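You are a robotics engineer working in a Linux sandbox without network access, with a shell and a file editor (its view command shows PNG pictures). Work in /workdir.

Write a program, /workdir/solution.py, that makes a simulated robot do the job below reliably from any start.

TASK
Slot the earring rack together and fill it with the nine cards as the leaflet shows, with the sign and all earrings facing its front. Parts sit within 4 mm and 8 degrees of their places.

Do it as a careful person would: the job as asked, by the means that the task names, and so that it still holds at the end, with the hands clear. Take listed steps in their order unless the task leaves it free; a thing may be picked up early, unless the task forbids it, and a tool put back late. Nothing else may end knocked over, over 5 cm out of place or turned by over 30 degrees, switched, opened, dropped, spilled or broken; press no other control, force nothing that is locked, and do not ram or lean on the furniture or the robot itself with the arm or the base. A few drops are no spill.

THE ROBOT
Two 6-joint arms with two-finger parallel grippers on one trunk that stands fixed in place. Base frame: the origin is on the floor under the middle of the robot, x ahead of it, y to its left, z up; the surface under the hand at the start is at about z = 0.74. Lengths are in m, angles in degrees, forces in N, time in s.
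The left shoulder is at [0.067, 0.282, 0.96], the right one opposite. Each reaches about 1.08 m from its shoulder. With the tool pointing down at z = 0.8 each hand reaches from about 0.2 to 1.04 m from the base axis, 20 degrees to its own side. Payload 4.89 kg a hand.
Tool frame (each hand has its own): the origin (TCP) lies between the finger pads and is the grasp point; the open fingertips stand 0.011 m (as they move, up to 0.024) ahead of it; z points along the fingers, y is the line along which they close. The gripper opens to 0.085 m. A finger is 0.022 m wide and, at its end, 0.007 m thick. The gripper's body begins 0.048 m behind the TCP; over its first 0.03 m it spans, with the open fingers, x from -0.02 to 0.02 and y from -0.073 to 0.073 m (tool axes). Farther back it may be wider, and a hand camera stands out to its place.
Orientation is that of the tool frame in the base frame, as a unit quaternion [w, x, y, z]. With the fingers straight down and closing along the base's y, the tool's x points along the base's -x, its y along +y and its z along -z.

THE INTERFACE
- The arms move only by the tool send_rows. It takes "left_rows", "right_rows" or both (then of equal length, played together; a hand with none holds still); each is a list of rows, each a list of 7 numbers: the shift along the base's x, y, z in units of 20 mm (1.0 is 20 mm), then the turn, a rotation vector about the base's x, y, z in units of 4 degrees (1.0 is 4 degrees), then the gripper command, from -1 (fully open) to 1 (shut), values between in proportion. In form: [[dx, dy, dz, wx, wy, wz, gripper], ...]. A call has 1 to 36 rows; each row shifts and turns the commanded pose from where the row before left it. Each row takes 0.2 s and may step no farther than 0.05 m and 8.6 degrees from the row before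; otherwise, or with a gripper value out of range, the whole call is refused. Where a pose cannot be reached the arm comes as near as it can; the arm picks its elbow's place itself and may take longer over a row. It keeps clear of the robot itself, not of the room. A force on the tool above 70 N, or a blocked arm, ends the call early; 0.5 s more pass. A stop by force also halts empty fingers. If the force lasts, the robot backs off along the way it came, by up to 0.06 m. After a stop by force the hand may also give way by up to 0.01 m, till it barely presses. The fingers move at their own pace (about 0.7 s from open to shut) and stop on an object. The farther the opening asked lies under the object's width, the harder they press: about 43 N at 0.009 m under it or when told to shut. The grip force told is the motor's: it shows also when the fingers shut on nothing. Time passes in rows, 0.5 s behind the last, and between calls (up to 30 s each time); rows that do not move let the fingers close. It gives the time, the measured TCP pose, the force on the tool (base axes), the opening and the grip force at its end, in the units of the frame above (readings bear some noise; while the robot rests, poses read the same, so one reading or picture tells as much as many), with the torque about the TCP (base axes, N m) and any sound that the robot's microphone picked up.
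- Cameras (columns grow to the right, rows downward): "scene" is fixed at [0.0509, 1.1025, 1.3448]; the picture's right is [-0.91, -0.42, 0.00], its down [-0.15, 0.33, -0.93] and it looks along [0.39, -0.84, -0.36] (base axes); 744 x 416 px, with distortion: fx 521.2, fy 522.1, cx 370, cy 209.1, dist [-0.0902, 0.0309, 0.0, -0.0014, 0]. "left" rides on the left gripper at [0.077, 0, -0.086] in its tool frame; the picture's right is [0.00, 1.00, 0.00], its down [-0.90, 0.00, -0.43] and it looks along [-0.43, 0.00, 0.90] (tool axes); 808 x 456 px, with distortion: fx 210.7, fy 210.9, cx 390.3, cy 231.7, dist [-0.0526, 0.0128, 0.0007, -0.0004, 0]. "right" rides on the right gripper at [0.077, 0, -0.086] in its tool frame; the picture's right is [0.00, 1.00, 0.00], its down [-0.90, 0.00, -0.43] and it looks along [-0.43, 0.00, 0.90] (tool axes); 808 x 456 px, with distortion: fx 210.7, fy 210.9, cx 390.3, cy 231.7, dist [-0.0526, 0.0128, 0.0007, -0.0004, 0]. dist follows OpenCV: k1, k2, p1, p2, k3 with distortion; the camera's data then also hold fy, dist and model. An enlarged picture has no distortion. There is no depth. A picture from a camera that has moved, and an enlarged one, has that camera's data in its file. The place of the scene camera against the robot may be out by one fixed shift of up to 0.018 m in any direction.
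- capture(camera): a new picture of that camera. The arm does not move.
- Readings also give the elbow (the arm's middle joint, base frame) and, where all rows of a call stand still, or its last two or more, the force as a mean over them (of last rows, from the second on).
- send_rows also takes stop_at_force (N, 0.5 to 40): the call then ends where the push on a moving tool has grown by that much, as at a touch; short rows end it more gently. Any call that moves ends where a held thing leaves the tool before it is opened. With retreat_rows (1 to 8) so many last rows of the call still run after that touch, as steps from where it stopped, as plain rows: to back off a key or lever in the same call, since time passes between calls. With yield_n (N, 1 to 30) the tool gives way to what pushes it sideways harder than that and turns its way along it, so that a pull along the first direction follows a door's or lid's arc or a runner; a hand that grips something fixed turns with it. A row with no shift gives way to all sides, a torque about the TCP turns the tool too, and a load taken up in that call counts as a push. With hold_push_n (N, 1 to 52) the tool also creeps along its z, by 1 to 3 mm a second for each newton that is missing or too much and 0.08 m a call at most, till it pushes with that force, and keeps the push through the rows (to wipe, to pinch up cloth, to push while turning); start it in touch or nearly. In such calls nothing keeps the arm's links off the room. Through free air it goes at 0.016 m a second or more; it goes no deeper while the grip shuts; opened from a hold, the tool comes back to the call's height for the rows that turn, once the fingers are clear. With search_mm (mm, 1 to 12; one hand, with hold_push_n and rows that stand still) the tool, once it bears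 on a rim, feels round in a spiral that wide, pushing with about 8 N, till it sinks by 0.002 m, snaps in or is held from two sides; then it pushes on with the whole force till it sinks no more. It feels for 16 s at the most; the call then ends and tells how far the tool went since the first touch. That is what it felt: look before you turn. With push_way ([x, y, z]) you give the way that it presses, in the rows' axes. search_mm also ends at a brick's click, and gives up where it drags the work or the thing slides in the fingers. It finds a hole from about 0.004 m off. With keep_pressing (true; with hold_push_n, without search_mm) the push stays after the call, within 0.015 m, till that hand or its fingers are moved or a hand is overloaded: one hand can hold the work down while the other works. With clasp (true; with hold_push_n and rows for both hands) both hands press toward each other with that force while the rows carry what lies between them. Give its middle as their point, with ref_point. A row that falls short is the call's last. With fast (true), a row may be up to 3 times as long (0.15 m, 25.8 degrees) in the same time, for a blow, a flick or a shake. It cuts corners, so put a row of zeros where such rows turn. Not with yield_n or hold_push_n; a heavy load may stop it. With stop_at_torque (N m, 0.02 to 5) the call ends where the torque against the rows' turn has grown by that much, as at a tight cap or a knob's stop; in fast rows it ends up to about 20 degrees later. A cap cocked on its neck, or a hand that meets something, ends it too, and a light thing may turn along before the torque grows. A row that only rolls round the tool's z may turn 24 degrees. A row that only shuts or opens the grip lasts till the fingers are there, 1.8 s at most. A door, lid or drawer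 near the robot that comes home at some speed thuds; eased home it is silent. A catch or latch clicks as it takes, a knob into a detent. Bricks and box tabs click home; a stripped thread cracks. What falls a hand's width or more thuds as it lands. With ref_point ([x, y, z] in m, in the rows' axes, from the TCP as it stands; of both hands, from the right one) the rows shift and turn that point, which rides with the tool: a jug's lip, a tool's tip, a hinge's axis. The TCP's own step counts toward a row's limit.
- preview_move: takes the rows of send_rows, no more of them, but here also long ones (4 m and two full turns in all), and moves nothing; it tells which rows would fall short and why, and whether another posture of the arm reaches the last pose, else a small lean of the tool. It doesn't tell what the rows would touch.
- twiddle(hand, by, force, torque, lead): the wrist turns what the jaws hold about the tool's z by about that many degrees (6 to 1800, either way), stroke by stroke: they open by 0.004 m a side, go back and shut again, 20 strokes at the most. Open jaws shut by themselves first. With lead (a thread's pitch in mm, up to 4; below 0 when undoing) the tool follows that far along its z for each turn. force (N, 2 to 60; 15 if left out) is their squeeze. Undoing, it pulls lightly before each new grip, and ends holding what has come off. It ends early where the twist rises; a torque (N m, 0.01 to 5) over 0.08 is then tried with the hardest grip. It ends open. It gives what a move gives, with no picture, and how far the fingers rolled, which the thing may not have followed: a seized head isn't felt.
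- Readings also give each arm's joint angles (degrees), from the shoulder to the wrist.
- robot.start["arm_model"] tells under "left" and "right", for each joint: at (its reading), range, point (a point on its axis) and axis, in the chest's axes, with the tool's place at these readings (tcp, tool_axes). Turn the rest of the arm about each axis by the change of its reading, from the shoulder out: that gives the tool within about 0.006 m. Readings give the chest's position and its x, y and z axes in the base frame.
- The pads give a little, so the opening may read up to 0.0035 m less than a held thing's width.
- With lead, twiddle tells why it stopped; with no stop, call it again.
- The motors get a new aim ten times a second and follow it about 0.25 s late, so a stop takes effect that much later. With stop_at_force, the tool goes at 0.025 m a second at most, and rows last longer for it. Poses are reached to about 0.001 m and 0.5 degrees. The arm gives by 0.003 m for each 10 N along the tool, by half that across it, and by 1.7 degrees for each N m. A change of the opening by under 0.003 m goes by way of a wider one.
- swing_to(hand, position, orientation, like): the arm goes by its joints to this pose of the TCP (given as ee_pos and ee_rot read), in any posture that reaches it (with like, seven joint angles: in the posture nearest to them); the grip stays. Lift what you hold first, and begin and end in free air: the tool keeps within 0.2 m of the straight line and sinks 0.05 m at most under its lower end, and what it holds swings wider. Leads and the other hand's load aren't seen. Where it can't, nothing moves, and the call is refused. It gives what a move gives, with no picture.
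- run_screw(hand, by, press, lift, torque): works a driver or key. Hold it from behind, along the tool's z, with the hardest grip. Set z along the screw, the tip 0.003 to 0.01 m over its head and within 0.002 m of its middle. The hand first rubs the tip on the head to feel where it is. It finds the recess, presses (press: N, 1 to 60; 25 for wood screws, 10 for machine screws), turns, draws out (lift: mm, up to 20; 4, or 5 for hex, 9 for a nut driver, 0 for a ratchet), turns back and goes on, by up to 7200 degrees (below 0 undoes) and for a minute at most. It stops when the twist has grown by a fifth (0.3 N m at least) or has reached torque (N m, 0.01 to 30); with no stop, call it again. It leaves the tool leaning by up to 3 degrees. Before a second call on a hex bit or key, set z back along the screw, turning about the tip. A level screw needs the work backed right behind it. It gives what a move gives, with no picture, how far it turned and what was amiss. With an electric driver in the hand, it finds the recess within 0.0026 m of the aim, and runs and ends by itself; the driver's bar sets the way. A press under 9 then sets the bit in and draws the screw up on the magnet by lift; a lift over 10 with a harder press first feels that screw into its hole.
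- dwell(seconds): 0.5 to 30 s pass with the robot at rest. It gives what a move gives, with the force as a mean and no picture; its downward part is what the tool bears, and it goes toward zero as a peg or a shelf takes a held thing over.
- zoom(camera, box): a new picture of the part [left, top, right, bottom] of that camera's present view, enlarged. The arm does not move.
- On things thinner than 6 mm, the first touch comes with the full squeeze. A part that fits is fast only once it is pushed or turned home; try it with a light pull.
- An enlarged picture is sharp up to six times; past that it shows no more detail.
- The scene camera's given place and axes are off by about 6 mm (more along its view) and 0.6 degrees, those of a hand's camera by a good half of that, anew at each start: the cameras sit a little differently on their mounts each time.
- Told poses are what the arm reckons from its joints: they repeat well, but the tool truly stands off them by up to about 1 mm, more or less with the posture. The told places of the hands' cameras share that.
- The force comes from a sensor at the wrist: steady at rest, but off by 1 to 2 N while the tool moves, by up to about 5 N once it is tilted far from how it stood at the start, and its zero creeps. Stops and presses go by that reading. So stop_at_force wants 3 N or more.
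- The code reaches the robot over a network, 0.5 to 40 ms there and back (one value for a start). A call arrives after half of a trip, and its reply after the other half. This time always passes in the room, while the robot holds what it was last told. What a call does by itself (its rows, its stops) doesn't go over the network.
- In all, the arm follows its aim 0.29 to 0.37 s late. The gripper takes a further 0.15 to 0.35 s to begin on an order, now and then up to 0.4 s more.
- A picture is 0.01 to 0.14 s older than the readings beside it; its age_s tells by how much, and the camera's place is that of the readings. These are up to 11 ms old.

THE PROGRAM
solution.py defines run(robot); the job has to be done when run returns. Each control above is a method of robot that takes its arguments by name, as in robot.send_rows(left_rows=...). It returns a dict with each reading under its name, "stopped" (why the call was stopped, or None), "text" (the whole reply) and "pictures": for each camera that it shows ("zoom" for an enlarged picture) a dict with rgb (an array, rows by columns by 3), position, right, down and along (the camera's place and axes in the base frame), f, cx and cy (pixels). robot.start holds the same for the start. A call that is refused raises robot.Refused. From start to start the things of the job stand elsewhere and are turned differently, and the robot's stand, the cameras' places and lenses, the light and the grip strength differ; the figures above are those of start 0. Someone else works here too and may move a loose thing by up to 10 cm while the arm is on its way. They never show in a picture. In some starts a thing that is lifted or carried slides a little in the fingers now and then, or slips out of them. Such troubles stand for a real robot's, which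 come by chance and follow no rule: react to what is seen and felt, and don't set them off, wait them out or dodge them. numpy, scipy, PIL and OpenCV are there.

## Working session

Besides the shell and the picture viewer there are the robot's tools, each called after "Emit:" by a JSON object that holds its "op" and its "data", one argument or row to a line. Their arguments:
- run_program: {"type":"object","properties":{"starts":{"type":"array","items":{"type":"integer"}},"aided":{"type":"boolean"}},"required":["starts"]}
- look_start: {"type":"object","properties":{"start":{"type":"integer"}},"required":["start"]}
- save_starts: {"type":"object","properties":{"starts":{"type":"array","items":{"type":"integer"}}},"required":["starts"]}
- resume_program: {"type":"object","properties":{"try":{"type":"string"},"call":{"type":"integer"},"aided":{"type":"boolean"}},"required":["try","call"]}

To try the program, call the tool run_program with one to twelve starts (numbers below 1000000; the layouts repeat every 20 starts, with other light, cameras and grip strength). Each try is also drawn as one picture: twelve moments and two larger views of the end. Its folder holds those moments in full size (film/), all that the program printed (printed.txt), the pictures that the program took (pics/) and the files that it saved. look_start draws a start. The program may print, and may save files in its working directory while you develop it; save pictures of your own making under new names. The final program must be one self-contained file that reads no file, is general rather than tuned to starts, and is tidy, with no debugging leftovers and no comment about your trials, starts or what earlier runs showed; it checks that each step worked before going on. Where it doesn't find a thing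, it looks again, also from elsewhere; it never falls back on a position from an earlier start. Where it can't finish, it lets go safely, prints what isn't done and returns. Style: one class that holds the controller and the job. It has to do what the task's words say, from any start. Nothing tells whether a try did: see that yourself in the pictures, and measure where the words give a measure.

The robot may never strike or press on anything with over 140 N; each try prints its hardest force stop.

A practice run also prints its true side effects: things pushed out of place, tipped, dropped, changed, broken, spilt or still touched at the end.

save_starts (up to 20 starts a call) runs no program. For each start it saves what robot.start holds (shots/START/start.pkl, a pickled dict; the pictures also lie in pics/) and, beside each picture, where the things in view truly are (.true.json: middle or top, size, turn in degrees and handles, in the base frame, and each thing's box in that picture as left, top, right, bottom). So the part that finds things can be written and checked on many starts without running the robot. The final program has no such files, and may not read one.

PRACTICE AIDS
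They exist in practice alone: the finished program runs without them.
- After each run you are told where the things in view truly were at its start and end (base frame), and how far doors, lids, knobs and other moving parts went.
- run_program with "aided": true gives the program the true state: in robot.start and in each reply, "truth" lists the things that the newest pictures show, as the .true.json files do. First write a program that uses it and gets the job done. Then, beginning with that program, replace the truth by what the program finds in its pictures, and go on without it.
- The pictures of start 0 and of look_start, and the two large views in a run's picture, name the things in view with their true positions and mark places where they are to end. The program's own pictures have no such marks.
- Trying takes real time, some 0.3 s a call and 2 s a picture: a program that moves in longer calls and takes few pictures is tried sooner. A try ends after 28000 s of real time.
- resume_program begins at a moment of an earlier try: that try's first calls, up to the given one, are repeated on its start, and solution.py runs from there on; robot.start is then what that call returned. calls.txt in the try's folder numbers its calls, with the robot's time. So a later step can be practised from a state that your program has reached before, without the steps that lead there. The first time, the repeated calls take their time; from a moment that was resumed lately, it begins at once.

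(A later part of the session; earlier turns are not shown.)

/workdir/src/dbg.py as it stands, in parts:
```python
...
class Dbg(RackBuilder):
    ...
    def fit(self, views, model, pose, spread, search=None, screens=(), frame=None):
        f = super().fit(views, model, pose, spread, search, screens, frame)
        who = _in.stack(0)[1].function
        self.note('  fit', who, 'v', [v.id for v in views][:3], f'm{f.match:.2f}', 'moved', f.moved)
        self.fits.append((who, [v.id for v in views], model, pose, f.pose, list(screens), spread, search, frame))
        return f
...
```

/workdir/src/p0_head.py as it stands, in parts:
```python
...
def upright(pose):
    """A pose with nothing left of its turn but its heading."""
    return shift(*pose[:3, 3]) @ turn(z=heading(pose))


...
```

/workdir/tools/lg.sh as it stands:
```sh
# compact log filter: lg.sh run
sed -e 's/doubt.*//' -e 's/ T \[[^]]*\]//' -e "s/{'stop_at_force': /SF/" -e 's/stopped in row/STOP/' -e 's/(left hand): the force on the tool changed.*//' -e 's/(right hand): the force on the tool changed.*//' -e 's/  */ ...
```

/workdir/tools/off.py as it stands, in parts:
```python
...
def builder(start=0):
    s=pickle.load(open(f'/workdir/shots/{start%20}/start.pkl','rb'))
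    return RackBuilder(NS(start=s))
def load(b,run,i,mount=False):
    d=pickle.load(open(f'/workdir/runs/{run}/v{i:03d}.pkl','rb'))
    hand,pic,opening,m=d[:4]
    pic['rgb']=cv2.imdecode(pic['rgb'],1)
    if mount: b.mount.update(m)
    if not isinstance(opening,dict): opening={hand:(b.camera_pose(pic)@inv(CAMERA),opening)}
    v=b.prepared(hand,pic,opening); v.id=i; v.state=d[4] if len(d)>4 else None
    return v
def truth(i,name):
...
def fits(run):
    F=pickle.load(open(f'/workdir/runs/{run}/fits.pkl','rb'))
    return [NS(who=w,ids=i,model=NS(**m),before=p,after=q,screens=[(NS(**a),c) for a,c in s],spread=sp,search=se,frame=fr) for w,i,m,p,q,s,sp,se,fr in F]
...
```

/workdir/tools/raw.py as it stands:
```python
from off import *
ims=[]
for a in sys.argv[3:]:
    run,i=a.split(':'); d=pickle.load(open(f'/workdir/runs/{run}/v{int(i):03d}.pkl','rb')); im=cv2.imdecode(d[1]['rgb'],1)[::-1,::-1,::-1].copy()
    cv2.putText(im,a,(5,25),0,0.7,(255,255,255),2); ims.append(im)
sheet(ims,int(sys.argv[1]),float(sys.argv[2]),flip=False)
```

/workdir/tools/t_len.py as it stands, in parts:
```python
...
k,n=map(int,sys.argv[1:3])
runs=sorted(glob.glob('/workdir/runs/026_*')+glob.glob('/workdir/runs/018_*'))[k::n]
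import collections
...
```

Emit:
{"op": "run_program", "data": {
  "starts": [104,105,106,107,108,109,110,111,138,135,121,122]
}}

```text
start 104: the program ran to its end; ended at 888 s after 370 calls; force stops 0; side effects: none; picture: runs/027_start104/film.png
truly, at the start (base frame, m): rack base middle [0.618, -0.118, 0.749], turned 12.0 degrees; stepped side panel middle [0.831, 0.116, 0.846], turned -97.0 degrees; stepped side panel middle [0.824, 0.063, 0.846], turned -97.0 degrees; slotted rail middle [0.47, -0.489, 0.751], turned -51.0 degrees; black earring card middle [0.463, 0.164, 0.779], turned -119.0 degrees; black earring card middle [0.463, 0.081, 0.779], turned -119.0 degrees; black earring card middle [0.568, 0.188, 0.779], turned -119.0 degrees; slotted rail middle [0.398, -0.229, 0.751], turned -120.0 degrees; white earring card middle [0.498, 0.226, 0.779], turned -119.0 degrees; white earring card middle [0.498, 0.144, 0.779], turned -119.0 degrees; white earring card middle [0.498, 0.062, 0.779], turned -119.0 degrees; slotted rail middle [0.585, -0.386, 0.751], turned -90.0 degrees; brown earring card middle [0.428, 0.101, 0.779], turned -119.0 degrees; brown earring card middle [0.533, 0.207, 0.779], turned -119.0 degrees; brown earring card middle [0.533, 0.125, 0.779], turned -119.0 degrees; green sign middle [0.7, -0.387, 0.769], turned -80.0 degrees
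truly, at the end (base frame, m): rack base middle [0.618, -0.118, 0.749], turned 12.0 degrees; stepped side panel middle [0.701, -0.1, 0.846], turned 12.0 degrees; stepped side panel middle [0.535, -0.137, 0.846], turned 12.0 degrees; slotted rail middle [0.628, -0.165, 0.782], turned 12.0 degrees; black earring card middle [0.629, -0.169, 0.815], turned 12.0 degrees; black earring card middle [0.691, -0.156, 0.815], turned 12.0 degrees; black earring card middle [0.567, -0.183, 0.815], turned 12.0 degrees; slotted rail middle [0.62, -0.126, 0.812], turned -168.0 degrees; white earring card middle [0.559, -0.144, 0.845], turned 12.0 degrees; white earring card middle [0.683, -0.116, 0.845], turned 12.0 degrees; white earring card middle [0.621, -0.129, 0.845], turned 12.0 degrees; slotted rail middle [0.612, -0.087, 0.842], turned -168.0 degrees; brown earring card middle [0.612, -0.091, 0.875], turned 12.0 degrees; brown earring card middle [0.55, -0.104, 0.875], turned 12.0 degrees; brown earring card middle [0.675, -0.077, 0.875], turned 12.0 degrees; green sign middle [0.606, -0.06, 0.941], turned 12.0 degrees
The rack is put together and holds all nine cards.
t 887.7 pics 122 real 1358

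start 105: the program ran to its end; ended at 777 s after 325 calls; force stops 0; side effects: none; picture: runs/027_start105/film.png
truly, at the start (base frame, m): rack base middle [0.483, 0.022, 0.749], turned -39.0 degrees; stepped side panel middle [0.847, 0.195, 0.846], turned -113.0 degrees; stepped side panel middle [0.826, 0.145, 0.846], turned -113.0 degrees; slotted rail middle [0.435, -0.278, 0.751], turned -73.0 degrees; black earring card middle [0.491, 0.287, 0.779], turned -71.0 degrees; black earring card middle [0.552, 0.232, 0.779], turned -71.0 degrees; black earring card middle [0.543, 0.382, 0.779], turned -71.0 degrees; slotted rail middle [0.551, -0.277, 0.751], turned -106.0 degrees; white earring card middle [0.468, 0.355, 0.779], turned -71.0 degrees; white earring card middle [0.529, 0.3, 0.779], turned -71.0 degrees; white earring card middle [0.59, 0.245, 0.779], turned -71.0 degrees; slotted rail middle [0.622, -0.272, 0.751], turned -90.0 degrees; brown earring card middle [0.515, 0.219, 0.779], turned -71.0 degrees; brown earring card middle [0.506, 0.369, 0.779], turned -71.0 degrees; brown earring card middle [0.567, 0.314, 0.779], turned -71.0 degrees; green sign middle [0.698, -0.214, 0.769], turned -81.0 degrees
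truly, at the end (base frame, m): rack base middle [0.483, 0.022, 0.749], turned -39.0 degrees; stepped side panel middle [0.417, 0.076, 0.846], turned -39.0 degrees; stepped side panel middle [0.549, -0.031, 0.846], turned -39.0 degrees; slotted rail middle [0.453, -0.015, 0.782], turned 141.0 degrees; black earring card middle [0.451, -0.018, 0.815], turned -39.0 degrees; black earring card middle [0.4, 0.022, 0.815], turned -39.0 degrees; black earring card middle [0.501, -0.059, 0.815], turned -39.0 degrees; slotted rail middle [0.478, 0.016, 0.812], turned -39.0 degrees; white earring card middle [0.526, -0.027, 0.845], turned -39.0 degrees; white earring card middle [0.426, 0.054, 0.845], turned -39.0 degrees; white earring card middle [0.476, 0.014, 0.845], turned -39.0 degrees; slotted rail middle [0.503, 0.047, 0.842], turned 141.0 degrees; brown earring card middle [0.501, 0.044, 0.875], turned -39.0 degrees; brown earring card middle [0.551, 0.004, 0.875], turned -39.0 degrees; brown earring card middle [0.452, 0.085, 0.875], turned -38.0 degrees; green sign middle [0.521, 0.069, 0.941], turned -39.0 degrees
The rack is put together and holds all nine cards.
t 776.6 pics 110 real 1141

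start 106: the program ran to its end; ended at 107 s after 40 calls; force stops 0; side effects: none; picture: runs/027_start106/film.png
truly, at the start (base frame, m): rack base middle [0.575, 0.014, 0.749], turned 52.0 degrees; stepped side panel middle [0.791, 0.259, 0.846], turned -84.0 degrees; stepped side panel middle [0.797, 0.205, 0.846], turned -84.0 degrees; slotted rail middle [0.516, -0.295, 0.751], turned 107.0 degrees; black earring card middle [0.507, 0.303, 0.779], turned -110.0 degrees; black earring card middle [0.519, 0.222, 0.779], turned -110.0 degrees; black earring card middle [0.607, 0.343, 0.779], turned -110.0 degrees; slotted rail middle [0.627, -0.272, 0.751], turned -93.0 degrees; white earring card middle [0.531, 0.371, 0.779], turned -110.0 degrees; white earring card middle [0.544, 0.29, 0.779], turned -110.0 degrees; white earring card middle [0.557, 0.208, 0.779], turned -110.0 degrees; slotted rail middle [0.695, -0.274, 0.751], turned -94.0 degrees; brown earring card middle [0.482, 0.236, 0.779], turned -110.0 degrees; brown earring card middle [0.569, 0.357, 0.779], turned -110.0 degrees; brown earring card middle [0.582, 0.276, 0.779], turned -110.0 degrees; green sign middle [0.777, -0.145, 0.769], turned -91.0 degrees
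truly, at the end (base frame, m): rack base middle [0.575, 0.014, 0.749], turned 52.0 degrees; stepped side panel middle [0.791, 0.259, 0.846], turned -84.0 degrees; stepped side panel middle [0.797, 0.205, 0.846], turned -84.0 degrees; slotted rail middle [0.516, -0.295, 0.751], turned 107.0 degrees; black earring card middle [0.507, 0.303, 0.779], turned -110.0 degrees; black earring card middle [0.519, 0.222, 0.779], turned -110.0 degrees; black earring card middle [0.607, 0.343, 0.779], turned -110.0 degrees; slotted rail middle [0.627, -0.272, 0.751], turned -93.0 degrees; white earring card middle [0.531, 0.371, 0.779], turned -110.0 degrees; white earring card middle [0.544, 0.29, 0.779], turned -110.0 degrees; white earring card middle [0.557, 0.208, 0.779], turned -110.0 degrees; slotted rail middle [0.695, -0.274, 0.751], turned -94.0 degrees; brown earring card middle [0.482, 0.236, 0.779], turned -110.0 degrees; brown earring card middle [0.569, 0.357, 0.779], turned -110.0 degrees; brown earring card middle [0.582, 0.276, 0.779], turned -110.0 degrees; green sign middle [0.777, -0.145, 0.769], turned -91.0 degrees
Not finished: not found: base. Not in place: panel, rail, black card, white card, brown card, sign.
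t 106.8 pics 14 real 140

start 107: the program ran to its end; ended at 734 s after 312 calls; force stops 0; side effects: none; picture: runs/027_start107/film.png
truly, at the start (base frame, m): rack base middle [0.731, -0.059, 0.749], turned 10.0 degrees; stepped side panel middle [0.969, 0.136, 0.846], turned -53.0 degrees; stepped side panel middle [1.002, 0.093, 0.846], turned -53.0 degrees; slotted rail middle [0.649, -0.462, 0.751], turned 84.0 degrees; black earring card middle [0.596, 0.227, 0.779], turned -117.0 degrees; black earring card middle [0.599, 0.144, 0.779], turned -117.0 degrees; black earring card middle [0.7, 0.254, 0.779], turned -117.0 degrees; slotted rail middle [0.787, -0.314, 0.751], turned -86.0 degrees; white earring card middle [0.629, 0.291, 0.779], turned -117.0 degrees; white earring card middle [0.632, 0.208, 0.779], turned -117.0 degrees; white earring card middle [0.635, 0.126, 0.779], turned -117.0 degrees; slotted rail middle [0.509, -0.265, 0.751], turned 83.0 degrees; brown earring card middle [0.563, 0.163, 0.779], turned -117.0 degrees; brown earring card middle [0.665, 0.272, 0.779], turned -117.0 degrees; brown earring card middle [0.667, 0.19, 0.779], turned -117.0 degrees; green sign middle [0.86, -0.409, 0.769], turned -88.0 degrees
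truly, at the end (base frame, m): rack base middle [0.731, -0.059, 0.749], turned 10.0 degrees; stepped side panel middle [0.815, -0.044, 0.846], turned 10.0 degrees; stepped side panel middle [0.647, -0.073, 0.846], turned 10.0 degrees; slotted rail middle [0.739, -0.106, 0.782], turned 10.0 degrees; black earring card middle [0.677, -0.121, 0.815], turned 10.0 degrees; black earring card middle [0.74, -0.11, 0.815], turned 10.0 degrees; black earring card middle [0.802, -0.099, 0.815], turned 10.0 degrees; slotted rail middle [0.732, -0.067, 0.812], turned -170.0 degrees; white earring card middle [0.795, -0.059, 0.845], turned 10.0 degrees; white earring card middle [0.669, -0.081, 0.845], turned 10.0 degrees; white earring card middle [0.732, -0.07, 0.845], turned 10.0 degrees; slotted rail middle [0.725, -0.027, 0.842], turned 10.0 degrees; brown earring card middle [0.726, -0.03, 0.875], turned 10.0 degrees; brown earring card middle [0.663, -0.041, 0.875], turned 10.0 degrees; brown earring card middle [0.789, -0.02, 0.875], turned 10.0 degrees; green sign middle [0.721, 0.001, 0.941], turned 10.0 degrees
The rack is put together and holds all nine cards.
t 733.7 pics 100 real 1110

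start 108: the program ran to its end; ended at 884 s after 356 calls; force stops 0; side effects: none; picture: runs/027_start108/film.png
truly, at the start (base frame, m): rack base middle [0.662, -0.071, 0.749], turned 102.0 degrees; stepped side panel middle [0.908, 0.114, 0.846], turned -56.0 degrees; stepped side panel middle [0.937, 0.069, 0.846], turned -56.0 degrees; slotted rail middle [0.615, -0.352, 0.751], turned -70.0 degrees; black earring card middle [0.592, 0.233, 0.779], turned -114.0 degrees; black earring card middle [0.6, 0.151, 0.779], turned -114.0 degrees; black earring card middle [0.695, 0.266, 0.779], turned -114.0 degrees; slotted rail middle [0.47, -0.258, 0.751], turned 67.0 degrees; white earring card middle [0.621, 0.299, 0.779], turned -114.0 degrees; white earring card middle [0.629, 0.217, 0.779], turned -114.0 degrees; white earring card middle [0.636, 0.135, 0.779], turned -114.0 degrees; slotted rail middle [0.718, -0.367, 0.751], turned -84.0 degrees; brown earring card middle [0.563, 0.167, 0.779], turned -114.0 degrees; brown earring card middle [0.658, 0.282, 0.779], turned -114.0 degrees; brown earring card middle [0.665, 0.2, 0.779], turned -114.0 degrees; green sign middle [0.798, -0.404, 0.769], turned -84.0 degrees
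truly, at the end (base frame, m): rack base middle [0.662, -0.071, 0.749], turned 102.0 degrees; stepped side panel middle [0.644, 0.012, 0.846], turned 102.0 degrees; stepped side panel middle [0.68, -0.154, 0.846], turned 102.0 degrees; slotted rail middle [0.631, -0.078, 0.842], turned -78.0 degrees; black earring card middle [0.713, -0.06, 0.815], turned 102.0 degrees; black earring card middle [0.699, 0.003, 0.815], turned 102.0 degrees; black earring card middle [0.726, -0.122, 0.815], turned 102.0 degrees; slotted rail middle [0.709, -0.061, 0.782], turned 102.0 degrees; white earring card middle [0.687, -0.132, 0.845], turned 102.0 degrees; white earring card middle [0.673, -0.069, 0.845], turned 102.0 degrees; white earring card middle [0.66, -0.006, 0.845], turned 103.0 degrees; slotted rail middle [0.67, -0.07, 0.812], turned -77.0 degrees; brown earring card middle [0.62, -0.015, 0.875], turned 102.0 degrees; brown earring card middle [0.648, -0.14, 0.875], turned 102.0 degrees; brown earring card middle [0.634, -0.078, 0.875], turned 102.0 degrees; green sign middle [0.603, -0.084, 0.941], turned 102.0 degrees
The rack is put together and holds all nine cards.
t 884.0 pics 108 real 1280

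start 109: the program ran to its end; ended at 795 s after 331 calls; force stops 0; side effects: none; picture: runs/027_start109/film.png
truly, at the start (base frame, m): rack base middle [0.484, -0.057, 0.749], turned 98.0 degrees; stepped side panel middle [0.872, 0.286, 0.846], turned -83.0 degrees; stepped side panel middle [0.878, 0.232, 0.846], turned -83.0 degrees; slotted rail middle [0.467, -0.312, 0.751], turned -109.0 degrees; black earring card middle [0.661, 0.288, 0.779], turned -82.0 degrees; black earring card middle [0.71, 0.222, 0.779], turned -82.0 degrees; black earring card middle [0.731, 0.37, 0.779], turned -82.0 degrees; slotted rail middle [0.662, -0.227, 0.751], turned -82.0 degrees; white earring card middle [0.651, 0.36, 0.779], turned -82.0 degrees; white earring card middle [0.701, 0.294, 0.779], turned -82.0 degrees; white earring card middle [0.75, 0.228, 0.779], turned -82.0 degrees; slotted rail middle [0.719, -0.221, 0.751], turned -92.0 degrees; brown earring card middle [0.671, 0.217, 0.779], turned -82.0 degrees; brown earring card middle [0.691, 0.365, 0.779], turned -82.0 degrees; brown earring card middle [0.74, 0.299, 0.779], turned -82.0 degrees; green sign middle [0.819, -0.238, 0.769], turned -91.0 degrees
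truly, at the end (base frame, m): rack base middle [0.484, -0.057, 0.749], turned 98.0 degrees; stepped side panel middle [0.472, 0.027, 0.846], turned 98.0 degrees; stepped side panel middle [0.496, -0.142, 0.846], turned 98.0 degrees; slotted rail middle [0.532, -0.05, 0.782], turned -82.0 degrees; black earring card middle [0.536, -0.05, 0.815], turned 98.0 degrees; black earring card middle [0.526, 0.014, 0.815], turned 98.0 degrees; black earring card middle [0.545, -0.113, 0.815], turned 98.0 degrees; slotted rail middle [0.453, -0.062, 0.842], turned -82.0 degrees; white earring card middle [0.505, -0.12, 0.845], turned 98.0 degrees; white earring card middle [0.496, -0.056, 0.845], turned 98.0 degrees; white earring card middle [0.487, 0.007, 0.845], turned 98.0 degrees; slotted rail middle [0.492, -0.057, 0.812], turned -82.0 degrees; brown earring card middle [0.448, 0.001, 0.875], turned 98.0 degrees; brown earring card middle [0.464, -0.125, 0.875], turned 98.0 degrees; brown earring card middle [0.457, -0.062, 0.875], turned 98.0 degrees; green sign middle [0.425, -0.066, 0.941], turned 98.0 degrees
The rack is put together and holds all nine cards.
t 794.9 pics 102 real 1187

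start 110: the program ran to its end; ended at 944 s after 368 calls; force stops 0; side effects: none; picture: runs/027_start110/film.png
truly, at the start (base frame, m): rack base middle [0.412, -0.017, 0.749], turned -79.0 degrees; stepped side panel middle [0.718, 0.344, 0.846], turned -122.0 degrees; stepped side panel middle [0.69, 0.298, 0.846], turned -122.0 degrees; slotted rail middle [0.453, -0.342, 0.751], turned -78.0 degrees; black earring card middle [0.462, 0.331, 0.779], turned -104.0 degrees; black earring card middle [0.484, 0.252, 0.779], turned -104.0 degrees; black earring card middle [0.557, 0.382, 0.779], turned -104.0 degrees; slotted rail middle [0.59, -0.31, 0.751], turned -84.0 degrees; white earring card middle [0.479, 0.401, 0.779], turned -104.0 degrees; white earring card middle [0.501, 0.322, 0.779], turned -104.0 degrees; white earring card middle [0.523, 0.243, 0.779], turned -104.0 degrees; slotted rail middle [0.723, 0.047, 0.751], turned 76.0 degrees; brown earring card middle [0.445, 0.261, 0.779], turned -104.0 degrees; brown earring card middle [0.518, 0.392, 0.779], turned -104.0 degrees; brown earring card middle [0.54, 0.312, 0.779], turned -104.0 degrees; green sign middle [0.681, -0.285, 0.769], turned -77.0 degrees
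truly, at the end (base frame, m): rack base middle [0.412, -0.017, 0.749], turned -79.0 degrees; stepped side panel middle [0.396, 0.066, 0.846], turned -79.0 degrees; stepped side panel middle [0.428, -0.101, 0.846], turned -79.0 degrees; slotted rail middle [0.404, -0.018, 0.812], turned 101.0 degrees; black earring card middle [0.361, -0.026, 0.815], turned -79.0 degrees; black earring card middle [0.349, 0.037, 0.815], turned -79.0 degrees; black earring card middle [0.373, -0.089, 0.815], turned -80.0 degrees; slotted rail middle [0.365, -0.026, 0.782], turned 101.0 degrees; white earring card middle [0.413, -0.082, 0.845], turned -79.0 degrees; white earring card middle [0.388, 0.044, 0.845], turned -79.0 degrees; white earring card middle [0.4, -0.019, 0.845], turned -79.0 degrees; slotted rail middle [0.443, -0.011, 0.842], turned 101.0 degrees; brown earring card middle [0.439, -0.012, 0.875], turned -79.0 degrees; brown earring card middle [0.452, -0.075, 0.875], turned -80.0 degrees; brown earring card middle [0.428, 0.052, 0.875], turned -79.0 degrees; green sign middle [0.471, -0.005, 0.941], turned -79.0 degrees
The rack is put together and holds all nine cards.
t 944.2 pics 122 real 1346

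start 111: the program ran to its end; ended at 798 s after 328 calls; force stops 0; side effects: none; picture: runs/027_start111/film.png
truly, at the start (base frame, m): rack base middle [0.567, -0.029, 0.749], turned 23.0 degrees; stepped side panel middle [0.735, 0.307, 0.846], turned -87.0 degrees; stepped side panel middle [0.737, 0.253, 0.846], turned -87.0 degrees; slotted rail middle [0.367, -0.328, 0.751], turned -51.0 degrees; black earring card middle [0.383, 0.229, 0.779], turned -87.0 degrees; black earring card middle [0.426, 0.159, 0.779], turned -87.0 degrees; black earring card middle [0.459, 0.305, 0.779], turned -87.0 degrees; slotted rail middle [0.509, -0.316, 0.751], turned -73.0 degrees; white earring card middle [0.379, 0.301, 0.779], turned -87.0 degrees; white earring card middle [0.423, 0.231, 0.779], turned -87.0 degrees; white earring card middle [0.466, 0.161, 0.779], turned -87.0 degrees; slotted rail middle [0.594, -0.284, 0.751], turned -83.0 degrees; brown earring card middle [0.386, 0.157, 0.779], turned -87.0 degrees; brown earring card middle [0.419, 0.303, 0.779], turned -87.0 degrees; brown earring card middle [0.463, 0.233, 0.779], turned -87.0 degrees; green sign middle [0.698, -0.335, 0.769], turned -80.0 degrees
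truly, at the end (base frame, m): rack base middle [0.567, -0.029, 0.749], turned 23.0 degrees; stepped side panel middle [0.645, 0.004, 0.846], turned 23.0 degrees; stepped side panel middle [0.489, -0.062, 0.846], turned 23.0 degrees; slotted rail middle [0.586, -0.073, 0.782], turned -157.0 degrees; black earring card middle [0.588, -0.077, 0.815], turned 23.0 degrees; black earring card middle [0.647, -0.051, 0.815], turned 23.0 degrees; black earring card middle [0.528, -0.102, 0.815], turned 23.0 degrees; slotted rail middle [0.554, 0.001, 0.842], turned -157.0 degrees; white earring card middle [0.512, -0.064, 0.845], turned 23.0 degrees; white earring card middle [0.631, -0.015, 0.845], turned 23.0 degrees; white earring card middle [0.572, -0.04, 0.845], turned 23.0 degrees; slotted rail middle [0.57, -0.036, 0.812], turned -157.0 degrees; brown earring card middle [0.556, -0.003, 0.875], turned 23.0 degrees; brown earring card middle [0.497, -0.028, 0.875], turned 23.0 degrees; brown earring card middle [0.615, 0.022, 0.875], turned 23.0 degrees; green sign middle [0.544, 0.026, 0.941], turned 23.0 degrees
The rack is put together and holds all nine cards.
t 798.1 pics 108 real 1248

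start 138: the program ran to its end; ended at 834 s after 342 calls; force stops 0; side effects: none; picture: runs/027_start138/film.png
truly, at the start (base frame, m): rack base middle [0.587, 0.012, 0.749], turned 38.0 degrees; stepped side panel middle [0.696, 0.369, 0.846], turned -58.0 degrees; stepped side panel middle [0.725, 0.323, 0.846], turned -58.0 degrees; slotted rail middle [0.479, -0.378, 0.751], turned 44.0 degrees; black earring card middle [0.418, 0.289, 0.779], turned -70.0 degrees; black earring card middle [0.48, 0.235, 0.779], turned -70.0 degrees; black earring card middle [0.469, 0.384, 0.779], turned -70.0 degrees; slotted rail middle [0.403, -0.207, 0.751], turned -166.0 degrees; white earring card middle [0.394, 0.357, 0.779], turned -70.0 degrees; white earring card middle [0.456, 0.303, 0.779], turned -70.0 degrees; white earring card middle [0.518, 0.249, 0.779], turned -70.0 degrees; slotted rail middle [0.6, -0.29, 0.751], turned -88.0 degrees; brown earring card middle [0.443, 0.222, 0.779], turned -70.0 degrees; brown earring card middle [0.431, 0.371, 0.779], turned -70.0 degrees; brown earring card middle [0.493, 0.317, 0.779], turned -70.0 degrees; green sign middle [0.708, -0.311, 0.769], turned -90.0 degrees
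truly, at the end (base frame, m): rack base middle [0.587, 0.012, 0.749], turned 38.0 degrees; stepped side panel middle [0.654, 0.064, 0.846], turned 38.0 degrees; stepped side panel middle [0.52, -0.04, 0.846], turned 38.0 degrees; slotted rail middle [0.617, -0.026, 0.782], turned 38.0 degrees; black earring card middle [0.619, -0.029, 0.815], turned 38.0 degrees; black earring card middle [0.67, 0.01, 0.815], turned 38.0 degrees; black earring card middle [0.569, -0.068, 0.815], turned 38.0 degrees; slotted rail middle [0.592, 0.006, 0.812], turned -142.0 degrees; white earring card middle [0.545, -0.037, 0.845], turned 38.0 degrees; white earring card middle [0.645, 0.043, 0.845], turned 38.0 degrees; white earring card middle [0.595, 0.002, 0.845], turned 38.0 degrees; slotted rail middle [0.568, 0.038, 0.842], turned -142.0 degrees; brown earring card middle [0.57, 0.035, 0.875], turned 38.0 degrees; brown earring card middle [0.621, 0.075, 0.875], turned 38.0 degrees; brown earring card middle [0.52, -0.005, 0.875], turned 38.0 degrees; green sign middle [0.55, 0.059, 0.941], turned 38.0 degrees
The rack is put together and holds all nine cards.
t 833.7 pics 109 real 1309

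start 135: the program ran to its end; ended at 733 s after 309 calls; force stops 0; side effects: none; picture: runs/027_start135/film.png
truly, at the start (base frame, m): rack base middle [0.661, -0.029, 0.749], turned -167.0 degrees; stepped side panel middle [0.917, 0.171, 0.846], turned -124.0 degrees; stepped side panel middle [0.887, 0.126, 0.846], turned -124.0 degrees; slotted rail middle [0.551, -0.31, 0.751], turned -121.0 degrees; black earring card middle [0.537, 0.223, 0.779], turned -79.0 degrees; black earring card middle [0.59, 0.16, 0.779], turned -79.0 degrees; black earring card middle [0.602, 0.309, 0.779], turned -79.0 degrees; slotted rail middle [0.669, -0.364, 0.751], turned -90.0 degrees; white earring card middle [0.524, 0.294, 0.779], turned -79.0 degrees; white earring card middle [0.576, 0.231, 0.779], turned -79.0 degrees; white earring card middle [0.629, 0.167, 0.779], turned -79.0 degrees; slotted rail middle [0.717, -0.274, 0.751], turned -89.0 degrees; brown earring card middle [0.551, 0.153, 0.779], turned -79.0 degrees; brown earring card middle [0.563, 0.301, 0.779], turned -79.0 degrees; brown earring card middle [0.616, 0.238, 0.779], turned -79.0 degrees; green sign middle [0.793, -0.297, 0.769], turned -91.0 degrees
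truly, at the end (base frame, m): rack base middle [0.661, -0.029, 0.749], turned -167.0 degrees; stepped side panel middle [0.744, -0.01, 0.846], turned -167.0 degrees; stepped side panel middle [0.578, -0.049, 0.846], turned -167.0 degrees; slotted rail middle [0.65, 0.017, 0.782], turned -167.0 degrees; black earring card middle [0.711, 0.036, 0.815], turned -167.0 degrees; black earring card middle [0.588, 0.007, 0.815], turned -167.0 degrees; black earring card middle [0.649, 0.021, 0.815], turned -167.0 degrees; slotted rail middle [0.668, -0.06, 0.842], turned -167.0 degrees; white earring card middle [0.596, -0.033, 0.845], turned -167.0 degrees; white earring card middle [0.721, -0.003, 0.845], turned -167.0 degrees; white earring card middle [0.659, -0.018, 0.845], turned -167.0 degrees; slotted rail middle [0.659, -0.022, 0.812], turned -167.0 degrees; brown earring card middle [0.667, -0.057, 0.875], turned -167.0 degrees; brown earring card middle [0.605, -0.071, 0.875], turned -167.0 degrees; brown earring card middle [0.73, -0.042, 0.875], turned -167.0 degrees; green sign middle [0.675, -0.088, 0.941], turned -167.0 degrees
The rack is put together and holds all nine cards.
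t 732.9 pics 100 real 1119

start 121: the program ran to its end; ended at 890 s after 392 calls; force stops 0; side effects: none; picture: runs/027_start121/film.png
truly, at the start (base frame, m): rack base middle [0.606, -0.118, 0.749], turned 179.0 degrees; stepped side panel middle [0.951, 0.159, 0.846], turned -125.0 degrees; stepped side panel middle [0.919, 0.115, 0.846], turned -125.0 degrees; slotted rail middle [0.55, -0.426, 0.751], turned -77.0 degrees; black earring card middle [0.644, 0.143, 0.779], turned -108.0 degrees; black earring card middle [0.659, 0.062, 0.779], turned -108.0 degrees; black earring card middle [0.742, 0.187, 0.779], turned -108.0 degrees; slotted rail middle [0.649, -0.39, 0.751], turned -90.0 degrees; white earring card middle [0.666, 0.212, 0.779], turned -108.0 degrees; white earring card middle [0.682, 0.131, 0.779], turned -108.0 degrees; white earring card middle [0.697, 0.05, 0.779], turned -108.0 degrees; slotted rail middle [0.727, -0.44, 0.751], turned -90.0 degrees; brown earring card middle [0.621, 0.075, 0.779], turned -108.0 degrees; brown earring card middle [0.704, 0.199, 0.779], turned -108.0 degrees; brown earring card middle [0.72, 0.118, 0.779], turned -108.0 degrees; green sign middle [0.804, -0.346, 0.769], turned -90.0 degrees
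truly, at the end (base frame, m): rack base middle [0.607, -0.118, 0.749], turned 179.0 degrees; stepped side panel middle [0.522, -0.118, 0.846], turned 179.0 degrees; stepped side panel middle [0.692, -0.12, 0.846], turned 179.0 degrees; slotted rail middle [0.607, -0.111, 0.812], turned 179.0 degrees; black earring card middle [0.543, -0.066, 0.815], turned 179.0 degrees; black earring card middle [0.671, -0.068, 0.815], turned 179.0 degrees; black earring card middle [0.607, -0.067, 0.815], turned 179.0 degrees; slotted rail middle [0.606, -0.151, 0.842], turned 179.0 degrees; white earring card middle [0.671, -0.108, 0.845], turned 179.0 degrees; white earring card middle [0.543, -0.106, 0.845], turned 179.0 degrees; white earring card middle [0.607, -0.107, 0.845], turned 179.0 degrees; slotted rail middle [0.607, -0.071, 0.782], turned 179.0 degrees; brown earring card middle [0.607, -0.148, 0.875], turned 179.0 degrees; brown earring card middle [0.542, -0.146, 0.875], turned 179.0 degrees; brown earring card middle [0.67, -0.148, 0.875], turned 179.0 degrees; green sign middle [0.606, -0.179, 0.941], turned 179.0 degrees
The rack is put together and holds all nine cards.
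t 890.0 pics 140 real 1399

start 122: the program ran to its end; ended at 794 s after 322 calls; force stops 0; side effects: none; picture: runs/027_start122/film.png
truly, at the start (base frame, m): rack base middle [0.607, -0.076, 0.749], turned 93.0 degrees; stepped side panel middle [0.847, 0.22, 0.846], turned -109.0 degrees; stepped side panel middle [0.829, 0.169, 0.846], turned -109.0 degrees; slotted rail middle [0.475, -0.304, 0.751], turned -13.0 degrees; black earring card middle [0.511, 0.189, 0.779], turned -91.0 degrees; black earring card middle [0.55, 0.117, 0.779], turned -91.0 degrees; black earring card middle [0.592, 0.26, 0.779], turned -91.0 degrees; slotted rail middle [0.63, -0.399, 0.751], turned -85.0 degrees; white earring card middle [0.512, 0.261, 0.779], turned -91.0 degrees; white earring card middle [0.551, 0.189, 0.779], turned -91.0 degrees; white earring card middle [0.59, 0.116, 0.779], turned -91.0 degrees; slotted rail middle [0.689, -0.48, 0.751], turned -91.0 degrees; brown earring card middle [0.51, 0.117, 0.779], turned -91.0 degrees; brown earring card middle [0.552, 0.261, 0.779], turned -91.0 degrees; brown earring card middle [0.591, 0.188, 0.779], turned -91.0 degrees; green sign middle [0.814, -0.414, 0.769], turned -89.0 degrees
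truly, at the end (base frame, m): rack base middle [0.606, -0.076, 0.749], turned 93.0 degrees; stepped side panel middle [0.602, 0.009, 0.846], turned 93.0 degrees; stepped side panel middle [0.611, -0.161, 0.846], turned 93.0 degrees; slotted rail middle [0.574, -0.078, 0.842], turned -87.0 degrees; black earring card middle [0.655, -0.01, 0.815], turned 93.0 degrees; black earring card middle [0.658, -0.073, 0.815], turned 93.0 degrees; black earring card middle [0.661, -0.137, 0.815], turned 93.0 degrees; slotted rail middle [0.614, -0.076, 0.812], turned -87.0 degrees; white earring card middle [0.621, -0.14, 0.845], turned 93.0 degrees; white earring card middle [0.618, -0.076, 0.845], turned 93.0 degrees; white earring card middle [0.615, -0.011, 0.845], turned 93.0 degrees; slotted rail middle [0.654, -0.074, 0.782], turned -87.0 degrees; brown earring card middle [0.574, -0.014, 0.875], turned 93.0 degrees; brown earring card middle [0.581, -0.142, 0.875], turned 93.0 degrees; brown earring card middle [0.578, -0.078, 0.875], turned 93.0 degrees; green sign middle [0.546, -0.079, 0.941], turned 93.0 degrees
The rack is put together and holds all nine cards.
t 793.9 pics 100 real 1198
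```

```bash
cd /workdir; sh tools/lg.sh 027_start106 | grep -v play | head -24 | cut -c1-130; cd tools; python3 raw.py 3 0.55 027_start106:1 027_start106:2 027_start106:3 027_start106:4 027_start106:5 027_start106:6; cd ..; for r in runs/027_*; do echo "== $r"; grep -E "SETBACK|NUDGE|TIP_UP|HANDOVER|GAVE" $r/log.txt | cut -c1-90; done
```

```text
[18 t40] fit search v [1, 2, 3] m0.44 moved [1.11 -4.84 -0.18 -0. 0. 1.4 ]
[18 t40] fit search v [1, 2, 3] m0.60 moved [-4.72 1.58 -0.32 -0. -0. -0.24]
[18 t40] fit search v [1, 2, 3] m0.62 moved [-0.93 -0.35 -0.18 -0. 0. 1.45]
[18 t40] fit search v [1, 2, 3] m0.86 moved [0.52 0.76 -0.02 -0. -0. 2.19]
[18 t40] fit search v [1, 2, 3] m0.44 moved [3.28 -10.06 0.06 0. 0. -3.32]
[18 t40] fit search v [1, 2, 3] m0.83 moved [4.65 9.5 -0.18 -0.01 0. 1.87]
[18 t40] fit search v [1, 2, 3] m0.21 moved [3.22 0.42 0. 0. 0. 0.06]
[18 t40] fit search v [1, 2, 3] m0.57 moved [-0.31 1.08 -0.3 -0.01 0.01 -2.4 ]
[18 t40] fit search v [1, 2, 3] m0.21 moved [6.03 -6.78 -0.01 -0. 0. 4.28]
[18 t40] fit search v [1, 2, 3] m0.54 moved [-4.52 -0.71 0.01 -0. 0. 2.34]
[18 t40] fit search v [1, 2, 3] m0.37 moved [-1.84 -4.89 -0.11 -0. -0.01 2.89]
[18 t40] fit search v [1, 2, 3] m0.56 moved [2.98 3.04 0.17 -0. 0. 1.01]
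[18 t40] fit search v [1, 2, 3] m0.33 moved [4.22 -9.43 0.06 -0. 0. -0.19]
[28 t70] fit search v [1, 2, 3] m0.43 moved [-2.28 -5.04 0.33 -0. 0.02 1.47]
[38 t100] fit search v [1, 2, 3] m0.46 moved [-2.23 -2.87 -0.7 0.01 0. 1.51]
[38 t100] Traceback (most recent call last):
 File "solution.py", line 1833, in assemble
 try: super().assemble()
 ~~~~~~~~~~~~~~~~^^
 File "solution.py", line 1725, in assemble
 self.take_stock()
 ~~~~~~~~~~~~~~~^^
 File "solution.py", line 1073, in take_stock
 raise Setback("not found: " + ", ".join(missing))
== runs/027_start104
[65 t170 r242] SETBACK the panel slipped out of the fingers
== runs/027_start105
[111 t264 r363] SETBACK the rail could not be taken
== runs/027_start106
== runs/027_start107
== runs/027_start108
[78 t204 r280] HANDOVER right 0.9 [-0.96 -1.92  0.07  0.02 -0.05 -0.06] grasp [  -0.    -6
[86 t223 r315] HANDOVER left 0.91 [-0.37 -0.95  0.69 -0.12 -0.32  0.16] grasp [ -0.    60.
[144 t351 r505] SETBACK the rail could not be taken
== runs/027_start109
[110 t270 r392] SETBACK the rail was not where it had been
== runs/027_start110
[189 t470 r675] SETBACK the black card does not seem to sit in its place
== runs/027_start111
== runs/027_start121
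[164 t329 r566] SETBACK the rail does not seem to sit in its place
== runs/027_start122
== runs/027_start135
== runs/027_start138
[175 t417 r671] SETBACK the black card does not seem to sit in its place
```

View /workdir/view/a.jpg

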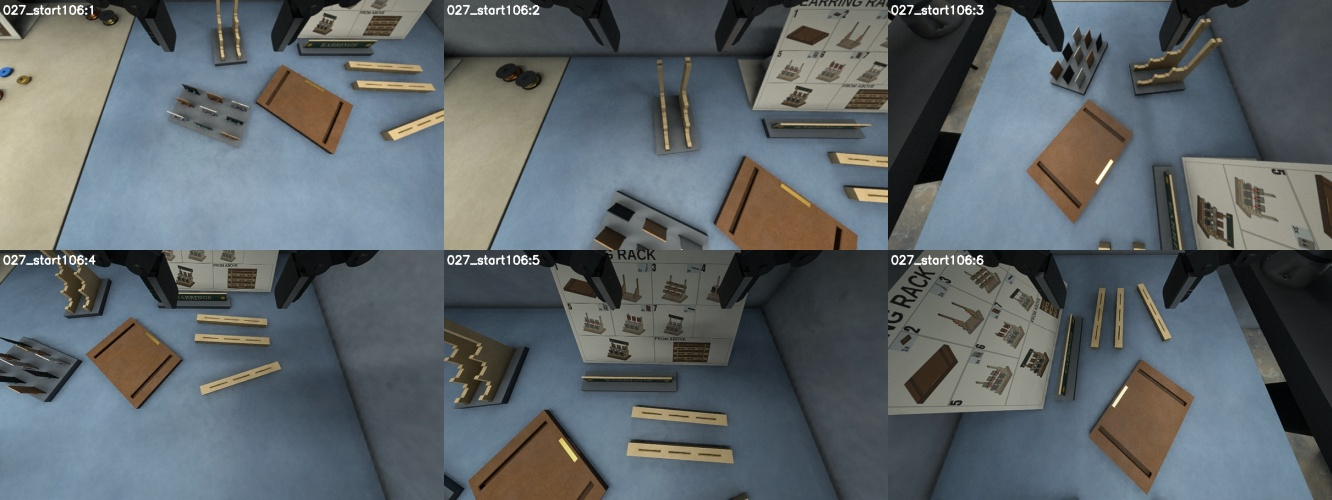

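```bash
cd /workdir/tools && cat > t_sup.py <<'E'
from off import *
k,n=map(int,sys.argv[1:3])
runs=sorted(glob.glob('/workdir/runs/027_*'))+sorted(glob.glob('/workdir/runs/026_*'))
for r in runs[k::n]:
    run=r.split('/')[-1]; st=int(run.split('start')[1]); b=builder(st); V=[load(b,run,i) for i in range(1,7)]
    out=[]
    F=[f for f in fits(run) if f.who=='search' and len(f.ids)==6 and f.ids[0]==1]
    T=[(n,p) for n in ('base','rail') for p in truth(st,n)]
    for f in F:
        singles=[b.fit([v],f.model,f.after,(6,6,0.3,0.05,0.05,3),(7,7,0,0,0,0),frame=upright(f.after)) for v in V]
        j=b.fit(V,f.model,f.after,(6,6,0.3,0.05,0.05,3),None,frame=upright(f.after))
        s=sum(x.match*x.samples for x in singles)/max(sum(x.samples for x in singles),1)
        out.append(f'{len(f.model.edges)}:{j.match:.2f}>{s:.2f}')
    print(run[4:],' '.join(out).replace('0.','.'),flush=True)
E
(timeout 570 python3 t_sup.py 0 2 > /tmp/l0 2>&1 & timeout 570 python3 t_sup.py 1 2 > /tmp/l1 2>&1; wait); cat /tmp/l0 /tmp/l1
```

```text
start104 32:.58>.87 60:.82>.86 60:.82>.91 60:.98>.95 12:.64>.67 12:.67>.64 232:.44>.76 232:.28>.33 52:.74>.86 52:.38>.40 156:.60>.89 156:.26>.32
start106 32:.45>.56 60:.60>.81 60:.63>.77 60:.86>.87 60:.44>.52 12:.83>.89 12:.23>.33 232:.57>.81 232:.21>.26 52:.54>.92 52:.36>.45 156:.56>.87 156:.32>.37
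start108 32:.58>.83 60:.89>.93 60:.62>.88 60:.68>.92 60:.36>.41 12:.76>.90 12:.47>.44 232:.54>.83 232:.19>.19 52:.67>.93 52:.35>.46 156:.61>.89 156:.12>.12
start110 32:.59>.86 60:.84>.91 60:.72>.88 60:.82>.95 60:.36>.36 12:.52>.72 12:.31>.43 232:.70>.92 232:.09>.09 52:.68>.88 52:.26>.36 156:.70>.91 156:.25>.28
start121 32:.71>.86 60:.78>.81 60:.83>.95 60:.85>.94 60:.34>.55 12:.70>.88 12:.51>.58 232:.65>.92 232:.22>.21 52:.91>.98 52:.41>.51 156:.68>.84 156:.15>.13
start135 32:.73>.83 60:.62>.93 60:.69>.89 60:.57>.91 60:.34>.52 12:.68>.91 12:.03>.03 232:.80>.91 232:.24>.26 52:.68>.95 52:.39>.50 156:.73>.86 156:.31>.35
start100 32:.55>.77 60:.68>.87 60:.61>.82 60:.74>.93 60:.35>.52 12:.76>.85 12:.05>.06 232:.58>.79 232:.24>.24 52:.81>.96 52:.40>.52 156:.59>.79 156:.26>.28
start102 32:.69>.81 60:.67>.90 60:.70>.88 60:.68>.91 60:.17>.19 12:.78>.87 12:.42>.51 232:.85>.89 232:.26>.33 52:.84>.96 52:.42>.50 156:.69>.89 156:.26>.33
start112 32:.72>.85 60:.75>.95 60:.80>.85 60:.78>.81 60:.26>.24 12:.72>.84 12:.55>.55 232:.68>.87 232:.31>.31 52:.83>.99 52:.27>.41 156:.77>.87 156:.29>.33
start114 32:.66>.94 60:.76>.87 60:.89>.97 60:.85>.97 60:.42>.49 12:.81>.94 12:.21>.27 232:.86>.92 232:.24>.28 52:.77>.97 52:.38>.47 156:.81>.82 156:.31>.35
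start116 32:.71>.98 60:.66>.91 60:.79>.97 60:.73>.91 60:.46>.50 12:.60>.91 12:.33>.37 232:.74>.93 232:.26>.26 52:.72>.99 52:.23>.36 156:.63>.91 156:.33>.39
start118 32:.63>.91 60:.89>.92 60:.61>.90 60:.65>.92 60:.33>.36 12:.58>.78 12:.30>.34 232:.68>.87 232:.21>.25 52:.74>.92 52:.38>.44 156:.74>.86 156:.30>.34
start105 32:.54>.73 60:.76>.87 60:.79>.90 60:.70>.77 60:.24>.33 12:.57>.70 12:.23>.28 232:.67>.83 232:.19>.19 52:.68>.89 52:.27>.31 156:.67>.86 156:.27>.37
start107 32:.69>.81 60:.80>.89 60:.93>.91 60:.85>.89 60:.34>.40 12:.84>.91 12:.23>.23 232:.62>.91 232:.32>.31 52:.79>.93 52:.41>.37 156:.72>.87 156:.29>.32
start109 32:.55>.72 60:.84>.96 60:.71>.91 60:.73>.92 60:.37>.30 12:.62>.89 12:.27>.38 232:.81>.86 232:.29>.28 52:.72>.96 52:.44>.48 156:.77>.81 156:.31>.40
start111 32:.65>.93 60:.67>.97 60:.88>.97 60:.75>.86 60:.39>.57 12:.64>.91 12:.06>.07 232:.64>.83 232:.14>.18 52:.84>.94 52:.43>.45 156:.72>.92 156:.10>.13
start122 32:.68>.92 60:.82>.91 60:.82>.91 60:.68>.91 60:.31>.36 12:.85>.87 12:.51>.57 232:.75>.91 232:.32>.29 52:.75>.98 52:.42>.46 156:.70>.89 156:.31>.37
start138 32:.57>.73 60:.70>.90 60:.83>.91 60:.78>.94 12:.73>.93 12:.30>.38 232:.56>.79 232:.21>.22 52:.72>.92 52:.40>.45 156:.66>.80 156:.42>.45
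start101 32:.71>.85 60:.85>.96 60:.78>.84 60:.84>.95 60:.41>.47 12:.79>.91 12:.27>.39 232:.59>.88 232:.22>.21 52:.74>.98 52:.46>.54 156:.68>.83 156:.14>.17
start103 32:.47>.73 60:.76>.82 60:.64>.86 60:.60>.86 12:.61>.86 12:.03>.03 232:.56>.88 232:.18>.20 52:.67>.81 52:.33>.47 156:.59>.83 156:.27>.33
start113 32:.64>.87 60:.83>.96 60:.74>.93 60:.81>.88 60:.41>.45 12:.64>.89 12:.03>.02 232:.62>.89 232:.19>.20 52:.74>.98 52:.31>.38 156:.74>.82 156:.14>.18
start115 32:.61>.89 60:.80>.89 60:.85>.86 60:.87>.95 60:.38>.50 12:.81>.96 12:.07>.05 232:.83>.91 232:.28>.28 52:.84>.97 52:.36>.43 156:.73>.87 156:.27>.33
start117 32:.51>.74 60:.77>.86 60:.68>.86 60:.69>.75 12:.66>.80 12:.39>.40 232:.55>.70 232:.26>.28 52:.53>.71 52:.29>.39 156:.60>.82 156:.14>.14
start119 32:.65>.82 60:.74>.92 60:.72>.87 60:.54>.90 60:.51>.55 12:.67>.88 12:.27>.30 232:.75>.90 232:.24>.24 52:.68>.92 52:.42>.48 156:.71>.85 156:.31>.37
```

```bash
cd /workdir && for r in 105 108; do echo == $r; sh tools/lg.sh 027_start$r | grep -B9 "could not be taken" | cut -c1-150; sh tools/lg.sh 027_start$r | grep -A60 "could not be taken" | grep -E "LOCATE|PICK" | head -2 | cut -c1-130; done; echo == 121; sh tools/lg.sh 027_start121 | grep -E "LOAD rail|VERIFY rail|SETBACK|PICK rail|LOCATE|SEATED rail" | cut -c1-130
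```

```text
== 105
[105 t247] fit second_view v [37] m0.94 moved [0.51 -0.23 0.39 -0.15 -0.04 -0.01]
[105 t247] fit fit_warily v [37] m0.99 moved [0.13 0.32 0.41 0.4 0.06 -0.08]
[105 t247] VERIFY rail 0.99 [0.13 0.32 0.41 0.4 0.06 -0.08]
[105 t247] PICK rail [550.27 -277.9 739.89] right tip [0. 0. 7.] z [0. 0. -1.] w 22 world z [-0. -0. -1.]
[107 t255] fit fit_warily v [38] m0.65 moved [-0.63 0.7 0.52 0. -0. -0.18]
[107 t255] fit fit_warily v [38] m0.60 moved [-0.61 -0.12 0.59 -0. -0. -0.78]
[108 t259] play r 12 SF7} err [0.33 0.94 0.11 -0. 0.57 0.04] F [0.6 0.5 0.3] w19.2/42.4 
[109 t260] play r 1 err [0.33 0.94 0.01 -0. 0.57 0.04] F [0.1 0.6 0.1] w19.2/0.0 
[110 t262] play r 1 err [0.33 0.94 0.01 -0. 0.57 0.04] F [0.4 0.6 0.2] w19.2/41.2 
[111 t264] SETBACK the rail could not be taken
[121 t285] LOCATE rail [475.59 -258.25 751.5 ] y [-0.94 0.33 0. ] z [0. -0. 1.] True False
[121 t285] PICK rail [475.59 -258.25 740. ] right tip [0. 0. 7.] z [-0. 0. -1.] w 22 world z [-0. 0. -1.]
== 108
[138 t334] fit second_view v [42] m0.90 moved [-0.21 1.47 0.54 -0.18 -0.08 -0.06]
[138 t334] fit fit_warily v [42] m0.99 moved [-0.19 0.08 0.1 0. -0.27 0.21]
[138 t334] VERIFY rail 0.99 [-0.19 0.08 0.1 0. -0.27 0.21]
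[138 t334] PICK rail [615.53 -353.96 739.75] right tip [0. 0. 7.] z [-0.17 0. -0.98] w 22 world z [0.06 -0.16 -0.98]
[140 t343] fit fit_warily v [43] m0.81 moved [0.9 -0.9 0.62 0. 0.01 0.02]
[140 t343] fit fit_warily v [43] m0.66 moved [0.89 0.75 0.64 0. 0.01 0.05]
[141 t346] play r 12 SF7} err [0.35 0.03 0.12 -0.2 0.22 0.28] F [-1. -0.4 0. ] w19.2/42.3 
[142 t348] play r 1 err [0.44 -0.03 0.34 -0.2 0.22 0.28] F [-0.9 -0.3 0.2] w19.2/0.0 
[143 t350] play r 1 err [0.44 -0.03 0.34 -0.2 0.22 0.28] F [-0.9 -0.4 -0.3] w19.2/41.7 
[144 t351] SETBACK the rail could not be taken
[154 t376] LOCATE rail [666.06 -335.38 751.5 ] y [-0.92 -0.4 0. ] z [0. 0. 1.] True False
[154 t376] PICK rail [666.06 -335.38 740. ] right tip [0. 0. 7.] z [0.17 -0. -0.98] w 22 world z [-0.07 0.16 -0.98]
== 121
[82 t199] PICK rail [725.79 -441.84 740.1 ] right tip [0. 0. 7.] z [0. 0. -1.] w 22 world z [0. -0. -1.]
[96 t238] LOAD rail 0.96 [-0.1 0.27 -0.51 -0.01 -0.23 0.03]
[98 t242] SEATED rail [0. -48. 25.]
[101 t245] VERIFY rail 0.9 [0.36 0.02 0.06 0.09 0.1 -0.04]
[101 t245] PICK rail [549.31 -427.21 739.87] right tip [0. 0. 7.] z [0. 0. -1.] w 22 world z [0. 0. -1.]
[113 t277] LOAD rail 0.47 [0.04 0.11 -0.26 -0.1 -0.26 -0.06]
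[116 t280] LOAD rail 0.47 [0.08 0.1 -0.14 -0.11 -0.28 -0.05]
[119 t282] LOAD rail 0.48 [0.01 -0.04 0.17 -0.1 -0.24 0.01]
[124 t288] LOAD rail 0.49 [-0.21 0.27 -0.65 -0.07 4.58 0.13]
[127 t292] LOAD rail 0.47 [-0.28 -0.19 0.22 0.01 4.63 0.06]
[130 t294] LOAD rail 0.49 [0.05 0.37 0.22 0. 4.68 0.08]
[133 t296] LOAD rail 0.48 [-0.46 -0.08 -0.27 -0.02 4.57 0.07]
[137 t301] LOAD rail 0.47 [0.68 -0.14 -0.35 -0.11 4.81 -0.09]
[140 t304] LOAD rail 0.49 [0.04 0.45 0.21 0. 5.05 0.11]
[143 t307] LOAD rail 0.46 [-0.59 0.27 -0.17 -0.01 5.02 0.09]
[146 t309] LOAD rail 0.5 [-0.11 -0.15 0.1 -0.03 4.95 0. ]
[150 t314] LOAD rail 0.5 [-0.92 0.05 0.04 -0.09 5.04 0.14]
[153 t317] LOAD rail 0.46 [1.09 -0.05 -0.02 0.01 0.15 -0.03]
[156 t320] LOAD rail 0.46 [0.5 0.04 0.21 0.02 0.18 0.01]
[159 t322] LOAD rail 0.47 [0.77 -0.02 -0. 0.01 0.19 0.02]
[161 t327] SEATED rail [0. -8. 55.]
[164 t329] VERIFY rail 0.1 [-0.26 -0.05 0.47 1.44 -0.5 -0.02]
[164 t329] SETBACK the rail does not seem to sit in its place
[175 t357] LOCATE rail [557.96 -112.06 807.49] y [0. 1. -0.05] z [0.34 0.05 0.94] False False
[175 t357] PICK rail [554.06 -112.61 796.69] right tip [0. 0. 7.] z [0. 0. -1.] w 22 world z [-0.34 -0.05 -0.94]
[192 t431] LOAD rail 0.94 [0.81 -0.13 -0.09 0.51 -0.14 -0.13]
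[194 t436] SEATED rail [0. -8. 55.]
[197 t438] VERIFY rail 0.96 [0.29 0.28 0.41 -0.11 0.19 -0.18]
[197 t438] PICK rail [647.65 -390.86 740.46] right tip [0. 0. 7.] z [-0.17 0. -0.98] w 22 world z [0. -0.17 -0.98]
[208 t465] LOAD rail 0.94 [0.5 0.27 0.68 0.04 -0.24 0.02]
[210 t470] SEATED rail [0. 32. 85.]
[213 t473] VERIFY rail 0.94 [0.31 0.18 0.33 -0.55 -0.1 0.11]
```

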